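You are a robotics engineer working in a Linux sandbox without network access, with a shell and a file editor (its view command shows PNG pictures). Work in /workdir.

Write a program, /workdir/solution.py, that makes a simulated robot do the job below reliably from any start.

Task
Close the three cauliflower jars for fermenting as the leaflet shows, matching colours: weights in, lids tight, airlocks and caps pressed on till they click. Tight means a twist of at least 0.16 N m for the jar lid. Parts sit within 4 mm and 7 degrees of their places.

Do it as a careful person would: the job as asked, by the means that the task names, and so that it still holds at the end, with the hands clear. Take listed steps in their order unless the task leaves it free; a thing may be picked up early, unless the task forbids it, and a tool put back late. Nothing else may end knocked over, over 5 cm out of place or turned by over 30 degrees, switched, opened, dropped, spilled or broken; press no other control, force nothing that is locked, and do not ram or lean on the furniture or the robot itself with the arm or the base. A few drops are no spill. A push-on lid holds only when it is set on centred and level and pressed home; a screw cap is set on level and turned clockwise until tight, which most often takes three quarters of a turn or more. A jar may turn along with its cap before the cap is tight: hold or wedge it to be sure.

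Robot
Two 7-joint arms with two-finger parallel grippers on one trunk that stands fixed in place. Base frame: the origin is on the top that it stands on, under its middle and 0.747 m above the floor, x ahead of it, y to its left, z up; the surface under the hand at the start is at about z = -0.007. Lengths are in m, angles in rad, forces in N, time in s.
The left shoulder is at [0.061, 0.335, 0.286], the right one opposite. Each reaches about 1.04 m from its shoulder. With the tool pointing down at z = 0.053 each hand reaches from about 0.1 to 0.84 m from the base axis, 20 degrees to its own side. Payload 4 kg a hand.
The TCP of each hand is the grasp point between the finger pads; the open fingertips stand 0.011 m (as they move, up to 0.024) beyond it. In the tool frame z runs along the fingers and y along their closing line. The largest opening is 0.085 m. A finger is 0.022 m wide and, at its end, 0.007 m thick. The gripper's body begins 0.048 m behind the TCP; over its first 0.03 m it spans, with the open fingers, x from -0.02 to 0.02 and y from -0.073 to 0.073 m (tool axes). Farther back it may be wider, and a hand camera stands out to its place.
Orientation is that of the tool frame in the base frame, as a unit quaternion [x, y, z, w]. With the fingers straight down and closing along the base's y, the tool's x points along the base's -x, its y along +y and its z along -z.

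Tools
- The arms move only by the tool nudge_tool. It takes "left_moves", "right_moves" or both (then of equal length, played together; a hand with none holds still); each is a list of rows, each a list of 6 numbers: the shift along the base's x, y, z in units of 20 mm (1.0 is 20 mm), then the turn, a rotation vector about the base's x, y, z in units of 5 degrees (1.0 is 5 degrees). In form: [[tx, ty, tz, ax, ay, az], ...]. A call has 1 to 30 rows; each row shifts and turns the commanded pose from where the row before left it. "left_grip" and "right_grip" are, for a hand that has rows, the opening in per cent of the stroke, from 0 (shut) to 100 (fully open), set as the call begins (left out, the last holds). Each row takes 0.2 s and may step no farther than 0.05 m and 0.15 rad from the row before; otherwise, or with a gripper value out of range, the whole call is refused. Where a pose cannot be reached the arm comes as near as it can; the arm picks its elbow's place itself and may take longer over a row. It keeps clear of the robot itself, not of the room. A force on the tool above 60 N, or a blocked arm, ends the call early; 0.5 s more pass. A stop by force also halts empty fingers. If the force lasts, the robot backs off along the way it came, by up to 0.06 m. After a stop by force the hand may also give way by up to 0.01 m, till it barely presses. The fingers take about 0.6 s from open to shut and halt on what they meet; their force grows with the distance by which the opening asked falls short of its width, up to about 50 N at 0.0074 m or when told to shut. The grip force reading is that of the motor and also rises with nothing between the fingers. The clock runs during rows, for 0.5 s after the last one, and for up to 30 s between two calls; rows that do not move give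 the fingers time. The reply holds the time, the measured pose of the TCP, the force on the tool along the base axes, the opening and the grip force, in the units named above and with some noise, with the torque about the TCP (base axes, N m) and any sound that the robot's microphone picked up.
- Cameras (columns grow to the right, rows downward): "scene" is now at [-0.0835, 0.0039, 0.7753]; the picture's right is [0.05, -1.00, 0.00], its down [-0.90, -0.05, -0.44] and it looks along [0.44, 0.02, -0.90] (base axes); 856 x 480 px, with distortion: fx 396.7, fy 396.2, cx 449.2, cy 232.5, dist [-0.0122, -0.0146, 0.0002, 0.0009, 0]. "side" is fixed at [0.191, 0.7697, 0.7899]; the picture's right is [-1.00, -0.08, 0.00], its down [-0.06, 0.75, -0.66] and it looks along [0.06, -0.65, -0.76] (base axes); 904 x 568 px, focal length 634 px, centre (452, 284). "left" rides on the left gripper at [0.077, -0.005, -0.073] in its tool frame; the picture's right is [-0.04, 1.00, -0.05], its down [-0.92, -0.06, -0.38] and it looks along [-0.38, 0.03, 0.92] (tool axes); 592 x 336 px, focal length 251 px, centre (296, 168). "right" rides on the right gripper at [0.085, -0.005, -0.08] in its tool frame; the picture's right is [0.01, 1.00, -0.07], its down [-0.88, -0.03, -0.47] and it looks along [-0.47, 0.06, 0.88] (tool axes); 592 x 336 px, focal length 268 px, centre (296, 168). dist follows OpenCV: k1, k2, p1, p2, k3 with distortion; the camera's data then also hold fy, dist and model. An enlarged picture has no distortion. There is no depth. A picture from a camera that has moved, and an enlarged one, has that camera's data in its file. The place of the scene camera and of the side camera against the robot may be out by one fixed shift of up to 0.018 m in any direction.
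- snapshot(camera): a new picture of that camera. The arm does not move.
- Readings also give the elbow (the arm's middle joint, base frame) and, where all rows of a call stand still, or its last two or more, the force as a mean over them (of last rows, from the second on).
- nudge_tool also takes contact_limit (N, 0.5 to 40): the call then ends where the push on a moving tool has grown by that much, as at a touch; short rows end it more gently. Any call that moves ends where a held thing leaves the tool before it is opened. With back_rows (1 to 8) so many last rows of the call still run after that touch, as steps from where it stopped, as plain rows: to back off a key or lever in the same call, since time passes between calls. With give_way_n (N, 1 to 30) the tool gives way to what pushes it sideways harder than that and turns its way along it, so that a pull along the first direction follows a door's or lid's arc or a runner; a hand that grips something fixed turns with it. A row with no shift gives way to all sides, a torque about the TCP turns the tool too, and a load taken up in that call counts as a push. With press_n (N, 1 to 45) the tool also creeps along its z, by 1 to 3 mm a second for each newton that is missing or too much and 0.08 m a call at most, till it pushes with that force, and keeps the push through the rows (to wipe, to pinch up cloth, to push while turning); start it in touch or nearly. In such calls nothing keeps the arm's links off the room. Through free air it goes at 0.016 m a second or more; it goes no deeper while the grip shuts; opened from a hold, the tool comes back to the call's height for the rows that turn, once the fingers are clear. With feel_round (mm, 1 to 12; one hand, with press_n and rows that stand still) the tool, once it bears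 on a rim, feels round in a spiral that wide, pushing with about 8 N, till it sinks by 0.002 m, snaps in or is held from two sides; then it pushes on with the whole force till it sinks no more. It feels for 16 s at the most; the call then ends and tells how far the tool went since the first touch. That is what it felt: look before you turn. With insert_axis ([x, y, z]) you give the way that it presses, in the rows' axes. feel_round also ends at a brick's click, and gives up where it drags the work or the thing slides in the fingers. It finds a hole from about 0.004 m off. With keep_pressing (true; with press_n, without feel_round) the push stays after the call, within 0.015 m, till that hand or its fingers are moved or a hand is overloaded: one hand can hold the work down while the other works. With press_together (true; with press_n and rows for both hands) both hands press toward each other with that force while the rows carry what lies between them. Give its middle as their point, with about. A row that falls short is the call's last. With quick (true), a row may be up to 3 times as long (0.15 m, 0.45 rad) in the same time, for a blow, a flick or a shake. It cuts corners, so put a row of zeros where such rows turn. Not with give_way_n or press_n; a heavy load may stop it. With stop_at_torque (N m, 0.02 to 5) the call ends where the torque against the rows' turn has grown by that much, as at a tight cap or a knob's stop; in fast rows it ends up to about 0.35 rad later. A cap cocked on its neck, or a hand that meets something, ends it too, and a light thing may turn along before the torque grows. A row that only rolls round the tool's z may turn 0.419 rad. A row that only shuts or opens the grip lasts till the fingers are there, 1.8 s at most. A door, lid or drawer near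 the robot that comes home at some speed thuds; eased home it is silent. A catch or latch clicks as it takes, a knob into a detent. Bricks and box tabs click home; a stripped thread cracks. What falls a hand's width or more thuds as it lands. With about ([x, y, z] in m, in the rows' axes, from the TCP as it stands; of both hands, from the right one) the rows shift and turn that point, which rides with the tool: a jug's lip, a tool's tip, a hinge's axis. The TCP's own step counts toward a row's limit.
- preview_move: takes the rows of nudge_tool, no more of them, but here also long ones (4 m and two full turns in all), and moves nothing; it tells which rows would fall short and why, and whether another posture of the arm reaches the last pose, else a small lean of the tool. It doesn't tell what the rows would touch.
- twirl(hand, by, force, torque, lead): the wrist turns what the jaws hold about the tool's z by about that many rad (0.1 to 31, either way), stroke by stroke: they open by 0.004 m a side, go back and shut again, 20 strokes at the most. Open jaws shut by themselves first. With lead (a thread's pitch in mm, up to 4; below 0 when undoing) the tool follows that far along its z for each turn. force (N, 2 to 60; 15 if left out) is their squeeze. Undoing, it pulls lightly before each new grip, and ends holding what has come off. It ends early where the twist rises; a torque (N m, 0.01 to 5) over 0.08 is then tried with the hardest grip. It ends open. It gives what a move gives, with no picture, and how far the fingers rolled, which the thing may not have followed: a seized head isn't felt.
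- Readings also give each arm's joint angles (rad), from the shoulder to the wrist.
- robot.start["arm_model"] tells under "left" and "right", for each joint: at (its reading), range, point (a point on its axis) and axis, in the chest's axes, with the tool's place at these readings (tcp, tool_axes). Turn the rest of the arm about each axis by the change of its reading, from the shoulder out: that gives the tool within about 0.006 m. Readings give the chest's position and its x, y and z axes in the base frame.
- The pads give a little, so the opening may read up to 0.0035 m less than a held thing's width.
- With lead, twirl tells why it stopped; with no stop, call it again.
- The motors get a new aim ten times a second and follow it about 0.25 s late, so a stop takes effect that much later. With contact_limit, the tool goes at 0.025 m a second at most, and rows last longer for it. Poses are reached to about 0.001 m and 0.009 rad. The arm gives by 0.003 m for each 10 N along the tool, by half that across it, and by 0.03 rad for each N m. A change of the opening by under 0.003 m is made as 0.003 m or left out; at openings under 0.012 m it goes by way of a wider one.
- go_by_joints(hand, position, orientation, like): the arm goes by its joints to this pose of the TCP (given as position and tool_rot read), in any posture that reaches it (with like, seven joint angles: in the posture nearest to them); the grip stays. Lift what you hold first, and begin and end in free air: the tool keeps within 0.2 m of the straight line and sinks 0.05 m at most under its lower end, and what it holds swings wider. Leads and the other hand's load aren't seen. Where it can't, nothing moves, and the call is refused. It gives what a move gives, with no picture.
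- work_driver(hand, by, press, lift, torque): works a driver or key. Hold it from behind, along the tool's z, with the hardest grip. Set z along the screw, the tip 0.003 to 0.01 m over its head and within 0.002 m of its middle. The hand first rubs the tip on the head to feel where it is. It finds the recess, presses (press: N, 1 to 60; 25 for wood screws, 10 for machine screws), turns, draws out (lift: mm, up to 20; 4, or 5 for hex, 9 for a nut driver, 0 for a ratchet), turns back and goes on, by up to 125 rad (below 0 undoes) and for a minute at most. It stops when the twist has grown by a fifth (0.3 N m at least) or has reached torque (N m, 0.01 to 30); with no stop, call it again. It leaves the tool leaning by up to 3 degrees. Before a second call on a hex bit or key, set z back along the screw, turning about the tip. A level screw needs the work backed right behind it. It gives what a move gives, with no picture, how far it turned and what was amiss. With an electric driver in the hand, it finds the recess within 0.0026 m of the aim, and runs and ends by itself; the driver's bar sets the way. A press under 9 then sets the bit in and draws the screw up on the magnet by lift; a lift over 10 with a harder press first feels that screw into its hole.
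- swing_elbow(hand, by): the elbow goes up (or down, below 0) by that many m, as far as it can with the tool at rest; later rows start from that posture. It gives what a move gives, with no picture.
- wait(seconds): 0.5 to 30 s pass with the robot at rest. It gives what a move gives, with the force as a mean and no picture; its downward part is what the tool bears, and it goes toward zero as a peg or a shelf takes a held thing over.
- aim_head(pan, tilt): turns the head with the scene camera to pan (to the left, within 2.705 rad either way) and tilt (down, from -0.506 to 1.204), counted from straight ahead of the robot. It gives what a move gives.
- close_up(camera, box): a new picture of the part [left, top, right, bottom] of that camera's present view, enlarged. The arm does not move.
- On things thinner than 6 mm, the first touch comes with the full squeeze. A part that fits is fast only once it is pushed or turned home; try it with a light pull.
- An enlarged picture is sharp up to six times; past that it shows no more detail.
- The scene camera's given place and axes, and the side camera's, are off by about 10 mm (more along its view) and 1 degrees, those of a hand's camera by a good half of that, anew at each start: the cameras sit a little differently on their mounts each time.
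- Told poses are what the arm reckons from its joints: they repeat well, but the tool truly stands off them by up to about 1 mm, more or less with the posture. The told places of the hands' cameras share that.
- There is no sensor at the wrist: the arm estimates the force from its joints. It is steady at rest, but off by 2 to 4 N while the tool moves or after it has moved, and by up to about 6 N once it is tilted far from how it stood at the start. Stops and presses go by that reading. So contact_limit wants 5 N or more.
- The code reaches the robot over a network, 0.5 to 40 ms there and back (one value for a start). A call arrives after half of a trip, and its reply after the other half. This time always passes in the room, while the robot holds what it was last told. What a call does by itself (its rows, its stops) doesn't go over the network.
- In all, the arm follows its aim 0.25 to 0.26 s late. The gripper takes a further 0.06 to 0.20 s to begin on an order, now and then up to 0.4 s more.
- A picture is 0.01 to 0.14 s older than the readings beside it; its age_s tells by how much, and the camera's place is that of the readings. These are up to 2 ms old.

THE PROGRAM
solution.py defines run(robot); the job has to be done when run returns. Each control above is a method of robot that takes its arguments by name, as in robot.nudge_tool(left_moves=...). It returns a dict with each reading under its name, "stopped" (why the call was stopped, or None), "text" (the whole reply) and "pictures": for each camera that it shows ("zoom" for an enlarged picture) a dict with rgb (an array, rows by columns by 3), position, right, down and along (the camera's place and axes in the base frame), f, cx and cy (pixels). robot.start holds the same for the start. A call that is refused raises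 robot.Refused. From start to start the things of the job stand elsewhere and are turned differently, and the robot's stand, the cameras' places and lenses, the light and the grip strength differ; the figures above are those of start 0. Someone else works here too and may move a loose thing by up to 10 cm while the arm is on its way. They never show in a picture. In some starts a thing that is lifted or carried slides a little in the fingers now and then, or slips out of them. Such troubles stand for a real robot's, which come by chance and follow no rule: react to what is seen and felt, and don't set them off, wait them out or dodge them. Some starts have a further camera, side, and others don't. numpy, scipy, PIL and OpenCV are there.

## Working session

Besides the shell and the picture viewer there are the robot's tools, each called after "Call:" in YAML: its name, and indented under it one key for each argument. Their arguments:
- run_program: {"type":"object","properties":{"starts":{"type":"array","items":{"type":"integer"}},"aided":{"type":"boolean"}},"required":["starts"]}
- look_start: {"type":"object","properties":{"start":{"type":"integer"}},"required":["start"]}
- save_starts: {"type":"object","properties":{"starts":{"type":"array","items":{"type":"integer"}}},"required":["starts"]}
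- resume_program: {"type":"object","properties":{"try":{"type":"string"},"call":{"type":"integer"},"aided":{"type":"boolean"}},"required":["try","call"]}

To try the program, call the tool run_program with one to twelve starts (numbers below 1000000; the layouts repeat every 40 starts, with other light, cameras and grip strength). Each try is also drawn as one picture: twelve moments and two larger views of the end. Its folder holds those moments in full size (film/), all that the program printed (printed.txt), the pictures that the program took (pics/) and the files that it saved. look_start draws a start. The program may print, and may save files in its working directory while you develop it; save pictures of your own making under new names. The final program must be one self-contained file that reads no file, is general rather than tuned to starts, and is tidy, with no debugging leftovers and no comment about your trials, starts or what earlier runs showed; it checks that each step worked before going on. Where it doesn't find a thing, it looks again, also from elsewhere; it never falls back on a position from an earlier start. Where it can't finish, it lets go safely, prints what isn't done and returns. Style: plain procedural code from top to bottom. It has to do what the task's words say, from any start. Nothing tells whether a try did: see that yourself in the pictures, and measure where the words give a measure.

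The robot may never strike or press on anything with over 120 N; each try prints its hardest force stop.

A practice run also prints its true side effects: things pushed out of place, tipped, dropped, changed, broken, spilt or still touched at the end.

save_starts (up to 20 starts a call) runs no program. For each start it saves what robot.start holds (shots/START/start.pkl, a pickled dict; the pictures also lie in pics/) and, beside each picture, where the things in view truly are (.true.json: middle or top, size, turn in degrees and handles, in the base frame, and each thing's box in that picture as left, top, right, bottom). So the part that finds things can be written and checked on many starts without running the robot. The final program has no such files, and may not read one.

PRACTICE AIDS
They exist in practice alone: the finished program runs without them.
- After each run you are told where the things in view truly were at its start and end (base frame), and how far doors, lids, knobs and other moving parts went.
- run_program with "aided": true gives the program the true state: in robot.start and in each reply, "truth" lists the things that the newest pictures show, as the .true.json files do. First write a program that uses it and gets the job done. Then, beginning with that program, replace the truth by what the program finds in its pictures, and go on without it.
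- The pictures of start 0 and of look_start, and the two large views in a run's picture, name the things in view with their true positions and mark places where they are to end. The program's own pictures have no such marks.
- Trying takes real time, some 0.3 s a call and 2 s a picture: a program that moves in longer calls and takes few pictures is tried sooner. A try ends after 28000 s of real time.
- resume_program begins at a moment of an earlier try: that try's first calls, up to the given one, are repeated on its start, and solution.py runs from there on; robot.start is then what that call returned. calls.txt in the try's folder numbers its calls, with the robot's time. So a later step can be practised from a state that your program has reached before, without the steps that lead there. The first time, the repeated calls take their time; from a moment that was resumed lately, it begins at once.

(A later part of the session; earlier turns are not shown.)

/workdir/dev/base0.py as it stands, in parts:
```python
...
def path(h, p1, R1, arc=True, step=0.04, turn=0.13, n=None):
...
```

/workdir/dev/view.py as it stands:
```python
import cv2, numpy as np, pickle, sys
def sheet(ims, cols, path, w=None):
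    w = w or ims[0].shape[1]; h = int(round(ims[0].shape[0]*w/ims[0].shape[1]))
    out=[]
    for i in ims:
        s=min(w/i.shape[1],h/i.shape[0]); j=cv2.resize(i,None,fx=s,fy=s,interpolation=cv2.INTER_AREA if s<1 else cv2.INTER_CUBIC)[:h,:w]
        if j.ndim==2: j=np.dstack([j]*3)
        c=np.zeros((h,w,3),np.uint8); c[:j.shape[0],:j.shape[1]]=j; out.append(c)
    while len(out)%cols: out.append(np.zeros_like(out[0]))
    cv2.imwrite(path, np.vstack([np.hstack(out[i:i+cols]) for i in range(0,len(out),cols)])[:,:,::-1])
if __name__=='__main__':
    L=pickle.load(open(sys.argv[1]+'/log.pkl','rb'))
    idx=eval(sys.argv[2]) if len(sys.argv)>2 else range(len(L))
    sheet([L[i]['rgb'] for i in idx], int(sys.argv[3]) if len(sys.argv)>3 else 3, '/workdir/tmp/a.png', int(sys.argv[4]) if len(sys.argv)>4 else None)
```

Call:
run_program:
  starts: [40,41,42,43,44,45]
  aided: true

```text
start 40: the program ran to its end; ended at 1471 s after 695 calls; force stops 0; side effects: none; picture: runs/019_start40/film.png
truly, at the start (base frame, m): jar holder middle [0.24, 0.041, 0.011], turned 48.0 degrees; turmeric cauliflower jar middle [0.307, 0.341, 0.056], turned 147.0 degrees; pickle weight middle [0.186, 0.328, 0.011], turned -133.0 degrees; beet cauliflower jar middle [0.334, 0.256, 0.056], turned 97.0 degrees; pickle weight middle [0.194, -0.345, 0.011], turned 91.0 degrees; chilli cauliflower jar middle [0.374, 0.457, 0.053], turned 126.0 degrees; pickle weight middle [0.263, 0.222, 0.011], turned 159.0 degrees; jar lid middle [0.29, -0.165, 0.017], turned 44.0 degrees; airlock middle [0.377, -0.21, 0.022], turned -89.0 degrees; airlock cap middle [0.188, 0.414, 0.007], turned -179.0 degrees; jar lid middle [0.286, -0.339, 0.017], turned 10.0 degrees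; airlock middle [0.388, -0.265, 0.043], turned -89.0 degrees; airlock cap middle [0.208, -0.241, 0.007], turned 120.0 degrees; jar lid middle [0.3, -0.252, 0.017], turned -20.0 degrees; airlock middle [0.389, -0.353, 0.043], turned -89.0 degrees; airlock cap middle [0.359, -0.101, -0.001], turned 82.0 degrees
truly, at the end (base frame, m): jar holder middle [0.241, 0.041, 0.011], turned 48.0 degrees; turmeric cauliflower jar middle [0.182, -0.024, 0.062], turned 48.0 degrees; pickle weight middle [0.182, -0.025, 0.106], turned -151.0 degrees; beet cauliflower jar middle [0.24, 0.041, 0.062], turned -43.0 degrees; pickle weight middle [0.299, 0.105, 0.106], turned 137.0 degrees; chilli cauliflower jar middle [0.299, 0.105, 0.062], turned 138.0 degrees; pickle weight middle [0.241, 0.041, 0.106], turned 169.0 degrees; jar lid middle [0.182, -0.024, 0.118], turned -111.0 degrees; airlock middle [0.182, -0.024, 0.155], turned -165.0 degrees; airlock cap middle [0.182, -0.024, 0.187], turned 116.0 degrees; jar lid middle [0.24, 0.041, 0.118], turned -130.0 degrees; airlock middle [0.24, 0.041, 0.155], turned -38.0 degrees; airlock cap middle [0.24, 0.041, 0.187], turned -124.0 degrees; jar lid middle [0.299, 0.105, 0.118], turned -160.0 degrees; airlock middle [0.299, 0.105, 0.155], turned -41.0 degrees; airlock cap middle [0.299, 0.105, 0.187], turned 106.0 degrees
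purple jar: forced drop.
red jar: forced drop.
purple weight: forced drop.
purple lid: forced drop.
red airlock: forced drop.
The yellow jar is closed
The purple jar is closed
The red jar is closed

start 41: the program ran to its end; ended at 1660 s after 790 calls; force stops 0; side effects: none; picture: runs/019_start41/film.png
truly, at the start (base frame, m): jar holder middle [0.3, -0.002, 0.013], turned 126.0 degrees; turmeric cauliflower jar middle [0.325, 0.201, 0.058], turned 93.0 degrees; pickle weight middle [0.177, -0.359, 0.013], turned 20.0 degrees; beet cauliflower jar middle [0.369, 0.287, 0.058], turned 168.0 degrees; pickle weight middle [0.227, -0.189, 0.013], turned 54.0 degrees; chilli cauliflower jar middle [0.357, 0.417, 0.058], turned -64.0 degrees; pickle weight middle [0.223, -0.277, 0.013], turned 39.0 degrees; jar lid middle [0.285, -0.305, 0.018], turned -135.0 degrees; airlock middle [0.416, -0.196, 0.018], turned 174.0 degrees; airlock cap middle [0.252, 0.293, 0.009], turned 75.0 degrees; jar lid middle [0.303, -0.212, 0.018], turned -66.0 degrees; airlock middle [0.402, -0.322, 0.018], turned 133.0 degrees; airlock cap middle [0.238, 0.211, 0.009], turned 0.0 degrees; jar lid middle [0.269, -0.371, 0.018], turned -41.0 degrees; airlock middle [0.368, -0.38, 0.044], turned -97.0 degrees; airlock cap middle [0.252, 0.373, 0.009], turned 14.0 degrees
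truly, at the end (base frame, m): jar holder middle [0.298, -0.003, 0.013], turned 122.0 degrees; turmeric cauliflower jar middle [0.346, -0.077, 0.064], turned 122.0 degrees; pickle weight middle [0.297, -0.002, 0.108], turned -36.0 degrees; beet cauliflower jar middle [0.297, -0.002, 0.064], turned 120.0 degrees; pickle weight middle [0.252, 0.071, 0.108], turned 100.0 degrees; chilli cauliflower jar middle [0.252, 0.072, 0.064], turned -150.0 degrees; pickle weight middle [0.346, -0.078, 0.108], turned 71.0 degrees; jar lid middle [0.346, -0.077, 0.12], turned 54.0 degrees; airlock middle [0.346, -0.077, 0.157], turned 118.0 degrees; airlock cap middle [0.346, -0.077, 0.189], turned 21.0 degrees; jar lid middle [0.297, -0.002, 0.12], turned -148.0 degrees; airlock middle [0.297, -0.002, 0.157], turned -179.0 degrees; airlock cap middle [0.289, 0.039, 0.05], turned -171.0 degrees; jar lid middle [0.252, 0.072, 0.12], turned -134.0 degrees; airlock middle [0.252, 0.072, 0.157], turned 115.0 degrees; airlock cap middle [0.252, 0.072, 0.189], turned -61.0 degrees
purple weight: the fingers have missed it.
purple lid: forced drop.
red lid: forced drop.
yellow airlock: forced drop.
purple airlock: it has been moved.
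red airlock: forced drop.
purple cap: forced drop.
purple cap: there is no room for the fingers.
purple cap: there is no room for the fingers.
purple cap: there is no room for the fingers.
purple cap: there is no room for the fingers.
The yellow jar is closed
The purple jar is not done; left to do: cap
The red jar is closed

start 42: the program ran to its end; ended at 1754 s after 833 calls; force stops 0; side effects: none; picture: runs/019_start42/film.png
truly, at the start (base frame, m): jar holder middle [0.264, 0.118, 0.008], turned 162.0 degrees; turmeric cauliflower jar middle [0.215, 0.532, 0.053], turned -95.0 degrees; pickle weight middle [0.177, 0.332, 0.005], turned -1.0 degrees; beet cauliflower jar middle [0.369, 0.475, 0.053], turned -141.0 degrees; pickle weight middle [0.252, 0.343, 0.008], turned 13.0 degrees; chilli cauliflower jar middle [0.352, 0.331, 0.053], turned 46.0 degrees; pickle weight middle [0.305, 0.557, 0.008], turned 33.0 degrees; jar lid middle [0.328, -0.242, 0.014], turned 25.0 degrees; airlock middle [0.397, -0.117, 0.014], turned 23.0 degrees; airlock cap middle [0.182, -0.159, 0.002], turned -171.0 degrees; jar lid middle [0.339, -0.165, 0.014], turned -7.0 degrees; airlock middle [0.405, -0.186, 0.04], turned -98.0 degrees; airlock cap middle [0.205, -0.251, 0.005], turned 27.0 degrees; jar lid middle [0.334, -0.076, 0.014], turned -26.0 degrees; airlock middle [0.414, -0.254, 0.014], turned 45.0 degrees; airlock cap middle [0.239, -0.069, 0.005], turned 93.0 degrees
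truly, at the end (base frame, m): jar holder middle [0.263, 0.117, 0.008], turned 160.0 degrees; turmeric cauliflower jar middle [0.345, 0.087, 0.059], turned 160.0 degrees; pickle weight middle [0.265, 0.117, 0.103], turned 23.0 degrees; beet cauliflower jar middle [0.264, 0.117, 0.059], turned 70.0 degrees; pickle weight middle [0.345, 0.088, 0.103], turned -32.0 degrees; chilli cauliflower jar middle [0.18, 0.148, 0.059], turned 158.0 degrees; pickle weight middle [0.179, 0.148, 0.103], turned -78.0 degrees; jar lid middle [0.345, 0.087, 0.115], turned -130.0 degrees; airlock middle [0.345, 0.087, 0.152], turned -31.0 degrees; airlock cap middle [0.345, 0.087, 0.184], turned 167.0 degrees; jar lid middle [0.264, 0.117, 0.115], turned -155.0 degrees; airlock middle [0.264, 0.117, 0.152], turned -70.0 degrees; airlock cap middle [0.264, 0.117, 0.184], turned 55.0 degrees; jar lid middle [0.18, 0.148, 0.115], turned -158.0 degrees; airlock middle [0.18, 0.148, 0.152], turned -140.0 degrees; airlock cap middle [0.18, 0.148, 0.184], turned 112.0 degrees
yellow jar: forced drop.
yellow jar: the jar isn't where it should be.
yellow jar: it doesn't go in.
purple jar: forced drop.
purple lid: the lid isn't where it should be.
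purple lid: forced drop.
yellow airlock: forced drop.
The yellow jar is closed
The purple jar is closed
The red jar is closed

start 43: the program ran to its end; ended at 1341 s after 675 calls; force stops 0; side effects: none; picture: runs/019_start43/film.png
truly, at the start (base frame, m): jar holder middle [0.318, 0.031, 0.009], turned -100.0 degrees; turmeric cauliflower jar middle [0.39, 0.329, 0.054], turned -24.0 degrees; pickle weight middle [0.259, 0.383, 0.009], turned 176.0 degrees; beet cauliflower jar middle [0.431, 0.431, 0.054], turned 100.0 degrees; pickle weight middle [0.199, -0.355, 0.009], turned -108.0 degrees; chilli cauliflower jar middle [0.34, 0.221, 0.054], turned 103.0 degrees; pickle weight middle [0.236, 0.189, 0.005], turned 69.0 degrees; jar lid middle [0.287, -0.185, 0.015], turned -43.0 degrees; airlock middle [0.376, -0.163, 0.016], turned 54.0 degrees; airlock cap middle [0.229, 0.305, 0.006], turned 8.0 degrees; jar lid middle [0.284, -0.383, 0.015], turned -32.0 degrees; airlock middle [0.358, -0.262, 0.014], turned -84.0 degrees; airlock cap middle [0.175, -0.281, 0.006], turned -19.0 degrees; jar lid middle [0.295, -0.298, 0.015], turned -49.0 degrees; airlock middle [0.37, -0.375, 0.041], turned -91.0 degrees; airlock cap middle [0.204, -0.209, 0.006], turned 14.0 degrees
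truly, at the end (base frame, m): jar holder middle [0.318, 0.031, 0.009], turned -101.0 degrees; turmeric cauliflower jar middle [0.334, 0.119, 0.06], turned -11.0 degrees; pickle weight middle [0.303, -0.056, 0.104], turned -112.0 degrees; beet cauliflower jar middle [0.318, 0.032, 0.06], turned 78.0 degrees; pickle weight middle [0.333, 0.119, 0.104], turned -160.0 degrees; chilli cauliflower jar middle [0.302, -0.056, 0.06], turned 80.0 degrees; pickle weight middle [0.318, 0.032, 0.104], turned -20.0 degrees; jar lid middle [0.334, 0.119, 0.116], turned 171.0 degrees; airlock middle [0.334, 0.119, 0.153], turned -137.0 degrees; airlock cap middle [0.334, 0.119, 0.185], turned 152.0 degrees; jar lid middle [0.318, 0.032, 0.116], turned 19.0 degrees; airlock middle [0.318, 0.032, 0.153], turned -131.0 degrees; airlock cap middle [0.318, 0.032, 0.185], turned -6.0 degrees; jar lid middle [0.302, -0.056, 0.116], turned 164.0 degrees; airlock middle [0.302, -0.056, 0.153], turned -34.0 degrees; airlock cap middle [0.302, -0.056, 0.185], turned 49.0 degrees
purple weight: forced drop.
red weight: forced drop.
purple lid: forced drop.
yellow cap: forced drop.
The yellow jar is closed
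The purple jar is closed
The red jar is closed

start 44: the program ran to its end; ended at 1097 s after 539 calls; force stops 0; side effects: none; picture: runs/019_start44/film.png
truly, at the start (base frame, m): jar holder middle [0.306, 0.057, 0.015], turned 176.0 degrees; turmeric cauliflower jar middle [0.259, 0.261, 0.06], turned 144.0 degrees; pickle weight middle [0.28, 0.448, 0.015], turned 104.0 degrees; beet cauliflower jar middle [0.31, 0.357, 0.06], turned 8.0 degrees; pickle weight middle [0.236, -0.3, 0.015], turned 60.0 degrees; chilli cauliflower jar middle [0.347, 0.451, 0.06], turned 34.0 degrees; pickle weight middle [0.211, -0.156, 0.015], turned -87.0 degrees; jar lid middle [0.351, -0.366, 0.02], turned -59.0 degrees; airlock middle [0.405, -0.147, 0.02], turned 113.0 degrees; airlock cap middle [0.196, 0.23, 0.011], turned 51.0 degrees; jar lid middle [0.333, -0.169, 0.02], turned 108.0 degrees; airlock middle [0.439, -0.229, 0.02], turned -141.0 degrees; airlock cap middle [0.22, 0.428, 0.011], turned 10.0 degrees; jar lid middle [0.338, -0.243, 0.02], turned -151.0 degrees; airlock middle [0.428, -0.307, 0.02], turned -146.0 degrees; airlock cap middle [0.262, -0.371, 0.011], turned 136.0 degrees
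truly, at the end (base frame, m): jar holder middle [0.306, 0.057, 0.015], turned 176.0 degrees; turmeric cauliflower jar middle [0.392, 0.05, 0.066], turned 175.0 degrees; pickle weight middle [0.305, 0.057, 0.11], turned 25.0 degrees; beet cauliflower jar middle [0.305, 0.057, 0.066], turned -5.0 degrees; pickle weight middle [0.393, 0.05, 0.11], turned 101.0 degrees; chilli cauliflower jar middle [0.218, 0.064, 0.066], turned -6.0 degrees; pickle weight middle [0.217, 0.063, 0.11], turned -50.0 degrees; jar lid middle [0.392, 0.05, 0.122], turned -176.0 degrees; airlock middle [0.392, 0.05, 0.159], turned -179.0 degrees; airlock cap middle [0.392, 0.05, 0.191], turned 24.0 degrees; jar lid middle [0.305, 0.057, 0.122], turned -56.0 degrees; airlock middle [0.305, 0.057, 0.159], turned -151.0 degrees; airlock cap middle [0.305, 0.057, 0.191], turned -85.0 degrees; jar lid middle [0.218, 0.064, 0.122], turned 91.0 degrees; airlock middle [0.218, 0.064, 0.159], turned -128.0 degrees; airlock cap middle [0.218, 0.064, 0.191], turned -161.0 degrees
purple weight: forced drop.
purple airlock: forced drop.
The yellow jar is closed
The purple jar is closed
The red jar is closed

start 45: the program ran to its end; ended at 1372 s after 661 calls; force stops 0; side effects: none; picture: runs/019_start45/film.png
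truly, at the start (base frame, m): jar holder middle [0.286, 0.03, 0.014], turned -162.0 degrees; turmeric cauliflower jar middle [0.271, 0.403, 0.059], turned 47.0 degrees; pickle weight middle [0.195, 0.208, 0.006], turned 12.0 degrees; beet cauliflower jar middle [0.402, 0.403, 0.059], turned 69.0 degrees; pickle weight middle [0.244, -0.361, 0.014], turned 144.0 degrees; chilli cauliflower jar middle [0.382, 0.295, 0.059], turned -134.0 degrees; pickle weight middle [0.251, 0.282, 0.014], turned -128.0 degrees; jar lid middle [0.352, -0.362, 0.02], turned 144.0 degrees; airlock middle [0.438, -0.331, 0.02], turned -93.0 degrees; airlock cap middle [0.291, -0.176, 0.011], turned 113.0 degrees; jar lid middle [0.44, -0.143, 0.017], turned -14.0 degrees; airlock middle [0.51, -0.312, 0.012], turned -29.0 degrees; airlock cap middle [0.31, 0.254, 0.011], turned -130.0 degrees; jar lid middle [0.344, -0.29, 0.02], turned -101.0 degrees; airlock middle [0.399, -0.202, 0.02], turned 164.0 degrees; airlock cap middle [0.347, -0.182, 0.011], turned -125.0 degrees
truly, at the end (base frame, m): jar holder middle [0.286, 0.03, 0.014], turned -163.0 degrees; turmeric cauliflower jar middle [0.37, 0.056, 0.065], turned -74.0 degrees; beet cauliflower jar middle [0.286, 0.029, 0.065], turned 16.0 degrees; pickle weight middle [0.369, 0.056, 0.109], turned -158.0 degrees; chilli cauliflower jar middle [0.202, 0.004, 0.065], turned -163.0 degrees; pickle weight middle [0.202, 0.003, 0.109], turned 175.0 degrees; jar lid middle [0.37, 0.056, 0.121], turned 3.0 degrees; airlock middle [0.37, 0.056, 0.158], turned -141.0 degrees; airlock cap middle [0.37, 0.056, 0.19], turned -174.0 degrees; jar lid middle [0.286, 0.029, 0.121], turned 174.0 degrees; airlock middle [0.286, 0.029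, 0.158], turned 30.0 degrees; airlock cap middle [0.286, 0.029, 0.19], turned -157.0 degrees; jar lid middle [0.202, 0.004, 0.121], turned 142.0 degrees; airlock middle [0.202, 0.004, 0.158], turned 151.0 degrees; airlock cap middle [0.202, 0.004, 0.19], turned -84.0 degrees; parts board middle [0.349, -0.274, 0.01], turned -100.0 degrees
red jar: forced drop.
purple weight: it has been moved.
purple airlock: forced drop.
red airlock: forced drop.
yellow cap: forced drop.
The yellow jar is closed
The purple jar is closed
The red jar is closed
```

```bash
cd /workdir && python3 dev/dig.py 019 'REFUSED|again|forced drop|to move.*cost [12]\.' | cut -c1-190
```

```text
== 019_start40
  jar yellow  71 179.1 hold jar d [-2.2 0.2 4.9] [-0.5 1.3 -0.2] m0.65 t1/0 e[ 1.6 3. -4.3] w 0.0579
  jar purple  88 204.0 DROP mid from [316. 212.3 221.8]
  jar purple  89 205.3 nudge_tool left [283.8 128. 221.4] F [ 0.5 -0.6 0.2] w 0.0784 heard: thud
  jar purple  115 277.8 near jar [403. 279. 27.] guess m0.63 m0.65 t96/96 e[-0.3 -0.5 0.8]
  jar red  158 364.5 DROP mid from [323.6 255.4 223.5]
  jar red  159 365.8 nudge_tool left [300.9 167.9 223. ] F [ 0.8 -0.1 0.9] w 0.064 heard: thud
  jar red  185 415.8 near weight [157. 188. 3.] guess m0.74 m0.77 t0/0 e[-0.5 0.1 0.4]
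  jar red  197 463.3 near jar [182. 119. 23.] guess m0.59 m0.61 t90/90 e[-0.4 -0.1 0.7]
  jar red  197 463.3 grasp jar left to move at [165. 111. 35.] lean 23 open 0.066 cost 8.3
  weight purple  302 646.5 DROP above from [227.3 14.6 192.9]
  weight purple  303 647.6 nudge_tool right [227.5 14.5 192.8] F [ 2.2 0.1 -1. ] w 0.0253 heard: thud
  weight purple  331 717.0 near weight [262. -68. 3.] guess m0.86 m0.86 t0/0 e[0.9 0.9 0.4]
  lid purple  413 892.4 DROP mid from [ 259.8 -197.7 188.1]
  lid purple  414 894.2 nudge_tool right [ 243.3 -110.2 188.2] F [ 1.1 -0.1 0.1] w 0.0605 heard: thud
  lid purple  440 941.4 near lid [ 245. -173. 17.] guess m0.89 m0.81 t0/0 e[ 0.2 0.1 -0.1]
  airlock purple  529 1186.3 hold airlock d [0.7 0.5 6.3] [ 0.1 2.9 -0.3] m0.83 t3/1 e[ 1. -0.7 -1.8] w 0.0304
  airlock red  548 1216.1 DROP lift from [ 390.2 -354.1 287.4]
  airlock red  549 1217.0 nudge_tool right [ 390.2 -354.1 287.4] F [ 1. -0.4 -1.4] w 0.0413 heard: thud
  airlock red  575 1269.3 near airlock [ 390. -354. 42.] guess m0.79 m0.87 t0/0 e[ 1. 0.5 -1.1]
  cap red  695 1470.6 END cpu 151
  twirl [9.1, 9.2, 9.3] snap [33, 33, 45, 33, 33, 33]
== 019_start41
  weight purple  147 274.1 TROUBLE weight purple the fingers have missed it ['fit_part', 'fetch', 'pick', 'close_on']
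  weight purple  172 326.2 near weight [ 211. -237. 13.] guess m0.85 m0.83 t0/0 e[ 0.2 -0.3 0.2]
  lid purple  260 495.6 DROP mid from [ 299.8 -190.9 189.1]
  lid purple  261 496.9 nudge_tool right [ 286.3 -101.6 188.8] F [-1.4 -0.2 -0.9] w 0.0656 heard: thud
  lid purple  287 544.7 near lid [ 297. -162. 19.] guess m0.92 m0.78 t0/0 e[-0.8 -0.5 0.7]
  lid red  321 647.1 DROP lift from [ 269.8 -372.6 190.1]
  lid red  322 648.2 nudge_tool right [ 269.9 -372.6 190.1] F [-0.5 0.1 -1.3] w 0.0757 heard: thud
  lid red  348 698.9 near lid [ 268. -372. 19.] guess m0.94 m0.84 t0/0 e[-0.6 0.2 0.7]
  lid red  360 725.9 check jar d [3. 2.7 0. ] m0.64 t1/0 e[1.1 0.9 0.2]
  airlock yellow  376 788.5 grasp airlock right to move at [ 418. -197. 28.] lean 1 open 0.085 cost 3.4
  airlock yellow  386 806.4 DROP mid from [ 430.5 -204.8 190.6]
  airlock yellow  413 858.1 near airlock [ 405. -438. 11.] guess m0.51 m0.62 t89/90 e[-0.5 0.2 0.7]
  airlock yellow  413 858.1 grasp airlock right to move at [ 402. -437. 21.] lean 1 open 0.085 cost 3.5
  airlock yellow  429 900.5 check airlock d [-3.1 -4.6 0. ] m0.77 t90/90 e[ 0.8 -0.9 1.2]
  airlock yellow  454 935.7 check lid d [-5.2 -4.3 -0. ] m0.82 t0/0 e[ 0.4 -0. -0.3]
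  airlock purple  465 952.8 grasp airlock right to move at [ 394. -315. 26.] lean 14 open 0.085 cost 4.7
  airlock purple  481 989.3 check airlock d [-0.9 -9.4 0. ] m0.67 t90/90 e[1.1 0.3 1.3]
  airlock purple  481 989.3 TROUBLE airlock purple it has been moved ['fit_part', 'fetch', 'pick', 'close_on']
  airlock purple  506 1040.3 near airlock [ 465. -295. 10.] guess m0.42 m0.62 t91/90 e[ 0.6 -0.6 -0.2]
  airlock red  549 1123.4 DROP above from [231.7 42.7 241.6]
  airlock red  550 1125.0 nudge_tool right [231.9 42.9 241.9] F [-0.3 0.1 -0.4] w 0.0364 heard: thud
  airlock red  577 1208.2 near airlock [249. 374. 0.] guess m0.56 m0.35 t12/0 e[ -47.9 375.8 -156.6]
  airlock red  590 1246.6 near airlock [169. -34. 10.] guess m0.54 m0.61 t90/90 e[-0.4 0.2 0.4]
  cap purple  664 1372.8 DROP above from [285.7 22.4 259.1]
  cap purple  665 1373.8 nudge_tool left [285.9 22.5 259. ] F [ 0.6 -1.6 0.9] w 0.0479 heard: thud
  cap purple  691 1437.0 near cap [288. 39. 52.] guess m0.78 m0.76 t105/105 e[-1.2 -0.2 1.5]
  cap purple  691 1437.0 TROUBLE cap purple there is no room for the fingers ['fit_part', 'fetch', 'pick', 'close_on']
  cap purple  715 1495.8 near cap [288. 39. 52.] guess m0.75 m0.77 t105/105 e[-1.1 -0.1 1.8]
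  cap purple  715 1495.8 TROUBLE cap purple there is no room for the fingers ['fit_part', 'fetch', 'pick', 'close_on']
  cap purple  739 1555.0 near cap [288. 39. 51.] guess m0.77 m0.75 t105/105 e[-1.1 -0.2 1.5]
  cap purple  739 1555.0 TROUBLE cap purple there is no room for the fingers ['fit_part', 'fetch', 'pick', 'close_on']
  cap purple  763 1613.8 near cap [288. 39. 53.] guess m0.76 m0.76 t105/105 e[-1.2 -0.1 2.8]
  cap purple  763 1613.8 TROUBLE cap purple there is no room for the fingers ['fit_part', 'fetch', 'pick', 'close_on']
  cap red  790 1660.4 END cpu 228
  twirl [9.3, 9.1, 9.2] snap [22, 33, 45, 22, 22]
== 019_start42
  jar yellow  70 173.6 DROP lift from [213.5 531.1 213.8]
  jar yellow  71 174.6 nudge_tool left [213.5 531.2 213.6] F [-1.7 -1.6 0. ] w 0.0637 heard: thud
  jar yellow  97 244.6 near jar [200. 596. 37.] guess m0.58 m0.47 t41/90 e[ 1.9 -20.8 17.8]
  jar yellow  100 258.4 check FAILED jar m0.47 t41/90 e[ 1.9 -20.8 17.8]
  jar yellow  100 258.4 TROUBLE jar yellow the jar isn't where it should be ['fit_part', 'fetch', 'pick', 'close_on', 'check']
  jar yellow  137 375.4 near jar [195. 612. 10.] guess m0.54 m0.48 t105/90 e[-2.5 -5.1 -9.5]
  jar yellow  140 385.5 check jar d [-1.1 -1.9 0. ] m0.44 t105/90 e[-3.6 -7. -9.5]
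  jar yellow  148 406.3 hold jar d [-4.1 0.3 3.4] [ 0.7 -9.2 -1. ] m0.53 t43/43 e[ 1. -2.3 -0.9] w 0.0608
  jar yellow  213 480.1 TROUBLE jar yellow it doesn't go in ['fit_part', 'set_on']
  jar yellow  245 546.8 near jar [452. 38. 46.] guess m0.69 m0.74 t0/0 e[-0.9 1.3 0.6]
  jar purple  275 602.7 DROP above from [234.5 127.7 140.9]
  jar purple  302 676.0 near jar [274. 114. 65.] guess m0.65 m0.66 t37/38 e[-0.6 1. 1. ]
  lid purple  454 966.2 check FAILED lid m0.90 t0/0 e[ 54.5 -33.3 0.1]
  lid purple  454 966.2 TROUBLE lid purple the lid isn't where it should be ['fit_part', 'fetch', 'pick', 'close_on', 'check']
  lid purple  479 1016.3 near lid [ 280. -128. 14.] guess m0.93 m0.79 t0/0 e[-0.2 0.4 0.1]
  lid purple  487 1038.1 DROP mid from [270.9 -67.1 184.4]
  lid purple  488 1039.3 nudge_tool right [255.1 22.1 184.7] F [1.5 1.7 0.9] w 0.0603 heard: thud
  lid purple  516 1110.7 near lid [268. -59. 20.] guess m0.90 m0.84 t16/15 e[-0.7 -0.1 -0.7]
  lid purple  528 1137.8 near cap [237. -69. 5.] guess m0.89 m0.85 t0/0 e[-1.9 0.3 0.1]
  lid purple  551 1185.7 hold lid d [ 0.5 -0.2 0.6] [-0. 0. 0.] m0.88 t0/0 e[ 1.1 2.1 -0.3] w 0.0559
  lid purple  552 1185.7 check jar d [0.9 0.8 0. ] m0.62 t0/0 e[0.5 2. 0.6]
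  lid purple  563 1198.1 check lid d [-0.9 0.3 0. ] m0.88 t0/0 e[-0.3 2.1 0.1]
  airlock yellow  597 1339.8 grasp airlock right to move at [ 404. -134. 30.] lean 0 open 0.047 cost 4.7
  airlock yellow  604 1358.1 DROP lift from [ 403.6 -134.3 194.2]
  airlock yellow  605 1359.0 nudge_tool right [ 403.7 -134.1 193.9] F [ 1.7 2.6 -0.1] w 0.0512 heard: thud
  airlock yellow  631 1409.3 near airlock [ 411. -154. 32.] guess m0.59 m0.78 t179/180 e[-0.5 0.8 -0.7]
  airlock yellow  655 1469.8 check lid d [-3.5 -4.9 0. ] m0.88 t0/0 e[-1.4 0.2 0.1]
  airlock red  685 1516.3 grasp airlock right to move at [ 412. -255. 22.] lean 2 open 0.085 cost 3.4
  cap yellow  752 1636.4 check cap d [-0.7 0.5 0. ] m0.86 t0/0 e[1.5 1.5 0. ]
  cap purple  774 1667.3 check cap d [1.6 0.6 0. ] m0.80 t0/0 e[1.9 1.8 0.1]
  cap purple  794 1701.9 hold cap d [ 0.7 0.6 -0.2] [0.1 0.1 0. ] m0.90 t0/0 e[1.1 2.3 0.9] w 0.038
  cap red  833 1754.4 END cpu 223
  twirl [9.1, 9.2, 9.3] snap [33, 33, 33, 33, 33, 22]
== 019_start43
  weight purple  160 313.2 DROP mid from [269. 320.4 184.6]
  weight purple  161 314.5 nudge_tool left [280.3 231.3 186.8] F [ 0.3 1.9 -0.1] w 0.0348 heard: thud
  weight purple  187 365.1 near weight [267. 242. 12.] guess m0.47 m0.73 t134/134 e[-0.2 -0.1 1.4]
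  weight red  225 428.3 DROP lift from [271.4 236.5 179. ]
  weight red  226 429.2 nudge_tool left [271.5 236.4 178.9] F [ 0.6 0. -0.7] w 0.0481 heard: thud
  weight red  252 476.7 near weight [270. 186. 6.] guess m0.81 m0.81 t15/16 e[-0.8 0.1 1.3]
  lid purple  325 634.0 DROP above from [294.5 13.5 180.8]
  lid purple  354 704.0 near lid [ 82. -25. 6.] guess m0.67 m0.75 t178/180 e[ 0.7 0.3 -0.6]
  airlock yellow  436 930.8 hold airlock d [ 0. -0.1 0. ] [0. 0. 0.] m0.85 t54/54 e[ 0.2 2.1 -0.7] w 0.0307
  airlock purple  460 966.9 grasp airlock right to move at [ 359. -265. 24.] lean 0 open 0.085 cost 3.4
  cap yellow  542 1112.0 DROP mid from [285.1 295.8 245.5]
  cap yellow  543 1113.1 nudge_tool left [375.1 286.3 245.2] F [ 0.7 -0.3 0.1] w 0.0489 heard: thud
  cap yellow  569 1163.3 near cap [269. 283. 6.] guess m0.94 m0.90 t178/180 e[-0.7 0.1 0.4]
  cap yellow  595 1231.1 check airlock d [-2.2 2.8 0. ] m0.75 t0/0 e[-0.6 0.5 0.3]
  cap red  675 1340.6 END cpu 83
  twirl [9.2, 9.4, 9.3] snap [33, 33, 33, 33, 22, 22]
== 019_start44
  jar yellow  72 180.4 hold jar d [-0.3 0.1 4.7] [-0.5 -1.6 -0.7] m0.55 t2/0 e[ 0.2 -1. 0.3] w 0.0581
  weight purple  146 287.8 DROP mid from [247.4 -67.3 191.7]
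  weight purple  147 289.1 nudge_tool right [281.3 16.3 195.6] F [ 0.6 -0.2 0.9] w 0.0248 heard: thud
  weight purple  175 359.1 near weight [216. -54. 7.] guess m0.77 m0.80 t0/0 e[-0.3 0.7 -0.1]
  airlock yellow  291 673.0 grasp airlock right to move at [ 403. -145. 31.] lean 1 open 0.085 cost 3.4
  airlock yellow  308 708.6 check airlock d [-7.3 2. 0. ] m0.80 t90/90 e[ 0.7 -0.2 0.6]
  airlock purple  356 782.3 DROP mid from [ 403. -148.7 298.5]
  airlock purple  357 783.6 nudge_tool right [370.5 -75. 338.4] F [ 0.4 -0.9 0.6] w 0.0399 heard: thud, thud
  airlock purple  383 832.0 near airlock [ 157. -128. 12.] guess m0.54 m0.67 t90/90 e[-0.4 0.2 0.4]
  airlock red  441 953.1 hold airlock d [-0.1 0. 0.3] [ 0. -0. 0.] m0.69 t0/0 e[ 1.5 -1.4 2.1] w 0.0304
  cap red  539 1097.2 END cpu 60
  twirl [8.9, 9.5, 9.5] snap [33, 33, 22, 22, 33, 22]
== 019_start45
  jar yellow  73 179.2 hold jar d [-0.6 0.2 8. ] [-0.1 -0.2 -0.1] m0.56 t0/1 e[-0.6 1.3 -3.4] w 0.0579
  jar red  108 233.5 DROP lift from [382.1 296.2 225.2]
  jar red  109 234.6 nudge_tool left [382.3 296.2 224.3] F [ 0.1 0.8 -1. ] w 0.0783 heard: thud
  jar red  135 284.9 near jar [382. 296. 59.] guess m0.59 m0.58 t0/0 e[0. 0.1 0. ]
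  weight purple  178 360.5 check weight d [16.4 18.6 0. ] m0.77 t0/0 e[-9.2 -9.5 0. ]
  weight purple  178 360.5 TROUBLE weight purple it has been moved ['fit_part', 'fetch', 'pick', 'close_on']
  weight purple  203 411.1 near weight [287. 322. 14.] guess m0.72 m0.71 t0/0 e[-0.1 -0.4 0. ]
  airlock yellow  327 732.0 grasp airlock right across at [ 443. -335. 37.] lean 15 open 0.039 cost 3.7
  airlock purple  363 798.3 grasp airlock right to move at [ 508. -311. 22.] lean 1 open 0.085 cost 3.8
  airlock purple  402 882.4 DROP above from [266.5 53. 243.6]
  airlock purple  403 883.5 nudge_tool left [266.3 53.1 244. ] F [-0.3 0.5 -0.3] w 0.0363 heard: thud
  airlock purple  429 937.0 near airlock [184. 331. 11.] guess m0.52 m0.60 t89/90 e[-0.2 0.2 -1.3]
  airlock purple  429 937.0 grasp airlock left to move at [186. 330. 21.] lean 29 open 0.085 cost 4.9
  airlock red  486 1048.6 DROP mid from [ 380.8 -124.5 303.2]
  airlock red  487 1049.7 nudge_tool right [360. -52.1 352.1] F [ 1.6 -1.3 0.7] w 0.0411 heard: thud, thud
  airlock red  513 1102.0 near airlock [408. -25. 30.] guess m0.59 m0.83 t180/180 e[ 0.4 0.1 -0.8]
  cap yellow  561 1206.6 DROP mid from [ 302.7 -137.9 249.9]
  cap yellow  562 1207.9 nudge_tool right [326.4 -51.4 254.4] F [ 1.8 -1. -0.6] w 0.048 heard: thud
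  cap yellow  588 1258.9 near cap [ 339. -121. 3.] guess m0.93 m0.84 t0/0 e[ 0. 0.4 -0.5]
  cap red  661 1372.1 END cpu 98
  twirl [9.2, 9.5, 9.1] snap [33, 22, 33, 22, 33, 22]
check airlock 52 match [0.5  0.55 0.57 0.77] err [0.8 1.7 1.9]
check cap 44 match [0.75 0.76 0.76 0.85] err [1.1 2.1 2.6]
check holder 24 match [0.84 0.88 0.88 0.9 ] err [0.7 1.5 1.6]
check jar 81 match [0.44 0.54 0.55 0.65] err [0.9 2.1 7.9]
check lid 61 match [0.65 0.76 0.8  0.87] err [0.9 1.9 2.1]
check weight 32 match [0.65 0.66 0.67 0.78] err [ 1.   1.6 13.2]
hold airlock 50 match [0.66 0.68 0.68 0.76] err [0.7 2.1 2.1]
hold cap 20 match [0.74 0.76 0.78 0.88] err [0.9 1.9 2.5]
hold jar 31 match [0.49 0.5  0.53 0.58] err [0.9 2.5 3.4]
hold lid 21 match [0.57 0.61 0.82 0.87] err [1.  1.9 2.4]
hold weight 19 match [0.56 0.56 0.57 0.64] err [0.6 1.3 1.4]
```

```bash
cd /workdir && awk '$1>=137 && $1<=215' runs/019_start42/out.txt | cut -c1-200; awk '$1>=156 && $1<=180' runs/019_start42/all.txt | cut -c1-200
```

```text
 137  375.4    near jar [195. 612.  10.] guess m0.54 m0.48 t105/90 e[-2.5 -5.1 -9.5]
 137  375.4 PART jar yellow cpu 113
 137  375.4    grasp jar left across at [202. 588.  29.] lean 6 open 0.074 cost 0.4
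 140  385.5    check jar d [-1.1 -1.9  0. ] m0.44 t105/90 e[-3.6 -7.  -9.5]
 148  406.3    hold jar d [-4.1  0.3  3.4] [ 0.7 -9.2 -1. ] m0.53 t43/43 e[ 1.  -2.3 -0.9] w 0.0608
 152  412.2    hold jar d [ 0.1 -0.2 -0.2] [0. 0. 0.] m0.53 t43/43 e[ 0.9 -1.2 -1.7] w 0.0608
 164  433.9    hold jar d [-0.   0.7  2.4] [-0.2  0.8  1.2] m0.54 t1/1 e[ 0.1 -0.2 -2. ] w 0.0603
 165  433.9    check holder d [0.9 0.7 0. ] m0.88 t0/0 e[0.7 1.2 0.6]
 173  442.1    hold jar d [ 0.  -0.1 -0.2] [ 0.1 -0.   0.6] m0.57 t0/1 e[-0.1 -0.9 -2.1] w 0.0603
 174  442.1    check holder d [-0.1 -0.   0. ] m0.88 t0/0 e[0.6 1.1 0.6]
 182  450.4    hold jar d [-0.1  0.   0. ] [0. 0. 0.] m0.56 t0/1 e[ 0.3 -0.5 -2.3] w 0.0603
 183  450.4    check holder d [0. 0. 0.] m0.88 t0/0 e[0.6 1.2 0.6]
 191  458.6    hold jar d [ 0.2 -0.1  0.1] [0. 0. 0.] m0.56 t0/0 e[ 0.2 -0.4 -1.9] w 0.0603
 192  458.6    check holder d [0.1 0.1 0. ] m0.88 t0/0 e[0.7 1.2 0.6]
 200  467.1    hold jar d [ 0.1 -0.1 -0.1] [0. 0. 0.] m0.56 t0/1 e[-0.2 -0.1 -2.5] w 0.0603
 201  467.1    check holder d [-0.2 -0.1  0. ] m0.89 t0/0 e[0.5 1.2 0.6]
 209  475.2    hold jar d [ 0.   0.1 -0.1] [ 0.  0. -0.] m0.55 t0/1 e[ 0.5 -0.7 -2. ] w 0.0603
 210  475.2    check holder d [-0.  -0.1  0. ] m0.88 t0/0 e[0.5 1.  0.6]
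 213  480.1 TROUBLE jar yellow it doesn't go in ['fit_part', 'set_on']
156 415.5 nudge right [ 0.6  0.2  0.1  0.1 -0.3  0. ] {} -> [362.6 -30.5 423.2] F [-0.9  2.7  2.4] w 0.072 j3 -0.143 
157 419.6 nudge right [ -1.5  48.  -51.8  -0.1   0.2  -0. ] {'contact_limit': 7} -> [359.9  18.5 370.4] F [1.4 0.3 3.8] w 0.072 j3 -0.215 
158 421.3 nudge right [0. 0. 0. 0. 0. 0.] {'right_grip': 0.0} -> [360.8  18.8 372. ] F [0.2 0.4 5.3] w 0.0608 j3 -0.215 
159 422.2 nudge left [0. 0. 0. 0. 0. 0.] {'left_grip': 85.6470588235294} -> [359.7  61.1 344.2] F [-1.1 -1.2  0.5] w 0.0728 j3 -0.077 
160 423.5 nudge left [ 0.1 63.1 47.6 -0.1  0.1 -0. ] {} -> [359.4 124.6 391.5] F [-1.4 -1.6 -0.2] w 0.0728 j3 0.024 
161 428.8 go_by left [0. 0. 0. 0. 0. 0.] {} -> [300.  430.  319.8] F [-0.3 -0.1  0.1] w 0.0728 j3 0.08 
162 432.6 go_by right [0. 0. 0. 0. 0. 0.] {} -> [338.2  63.5 213.5] F [2.3 2.3 0.4] w 0.0603 j3 -0.037 
163 433.9 nudge right [  0.2  -0.4 -72.5   0.1   0.1  -0.1] {} -> [338.8  62.8 140.8] F [2.2 1.7 4.2] w 0.0603 j3 -0.042 
166 435.4 nudge right [  9.6  30.5 -29.4  -0.6   0.5   1. ] {} -> [348.1  93.3 110.4] F [-0.2  1.   2. ] w 0.0603 j3 -0.047 
167 436.1 nudge right [ 0.3  0.   1.  -0.3 -0.1  0.1] {} -> [348.8  93.2 111.9] F [0.6 2.3 0.7] w 0.0603 j3 -0.044 
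168 436.9 nudge right [-0.4  0.1 -0.5  0.1  0.1  0.1] {} -> [348.8  93.2 112. ] F [0.5 2.3 0.7] w 0.0603 j3 -0.044 
169 437.6 nudge right [-0.4  0.1 -0.6  0.1  0.1  0.1] {} -> [347.7  92.5 110.5] F [ 0.9  4.  -0.1] w 0.0603 j3 -0.044 
170 440.1 nudge right [  0.7   0.8 -41.1   0.1   0.1   0.1] {'contact_limit': 7} -> [347.9  92.3  97.6] F [3.4 0.7 2.3] w 0.0603 j3 -0.035 stopped in row 10 (right hand): the force on the tool changed
171 441.1 nudge right [ 0.5  1.  25.8  0.2 -0.1 -0.2] {} -> [348.8  94.1 122.5] F [1.1 0.3 0.4] w 0.0603 j3 -0.042 
172 442.1 nudge right [ -9.1 -29.5  20.9  -0.2  -0.3   0.1] {} -> [338.8  64.2 143.5] F [-0.2  2.2 -2.5] w 0.0603 j3 -0.045 
175 443.7 nudge right [  9.4  29.1 -32.3  -0.3  -0.    0.8] {} -> [348.7  93.7 109.9] F [1.1 0.1 0.8] w 0.0603 j3 -0.047 
176 444.5 nudge right [-0.5 -0.4  1.3 -0.1 -0.1 -0.1] {} -> [348.   93.3 111.9] F [1.  1.3 0.1] w 0.0603 j3 -0.044 
177 445.2 nudge right [ 0.2  0.  -0.7  0.4  0.1 -0.1] {} -> [348.5  93.5 111.6] F [0.9 0.6 0.4] w 0.0603 j3 -0.045 
178 445.9 nudge right [-0.3 -0.2 -0.4 -0.3  0.3 -0.1] {} -> [348.7  93.7 111.2] F [ 0.9 -0.2  0.6] w 0.0603 j3 -0.047 
179 448.5 nudge right [ -0.5  -0.4 -42.   -0.1  -0.1   0.4] {'contact_limit': 7} -> [348.4  91.5  96.6] F [0.8 1.1 2.7] w 0.0603 j3 -0.049 stopped in row 10 (right hand): the force on the tool changed
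180 449.5 nudge right [-0.2  1.8 26.6 -0.1 -0.1 -0.2] {} -> [348.   95.4 122.9] F [ 0.4  0.  -0.6] w 0.0603 j3 -0.047 
```

```bash
cd /workdir && ls shots | head -30; python3 - <<'E'
import sys,glob,cv2
sys.path.insert(0,'dev')
from view import sheet
ims=[cv2.imread(sorted(glob.glob('shots/%d/pics/*scene.png'%k))[0])[...,::-1].copy() for k in (2,3,9,12)]
sheet(ims,2,'/workdir/tmp/a.png',700)
E
```

```text
0
1
10
11
12
13
14
15
16
17
18
19
2
3
4
5
6
7
8
9
```

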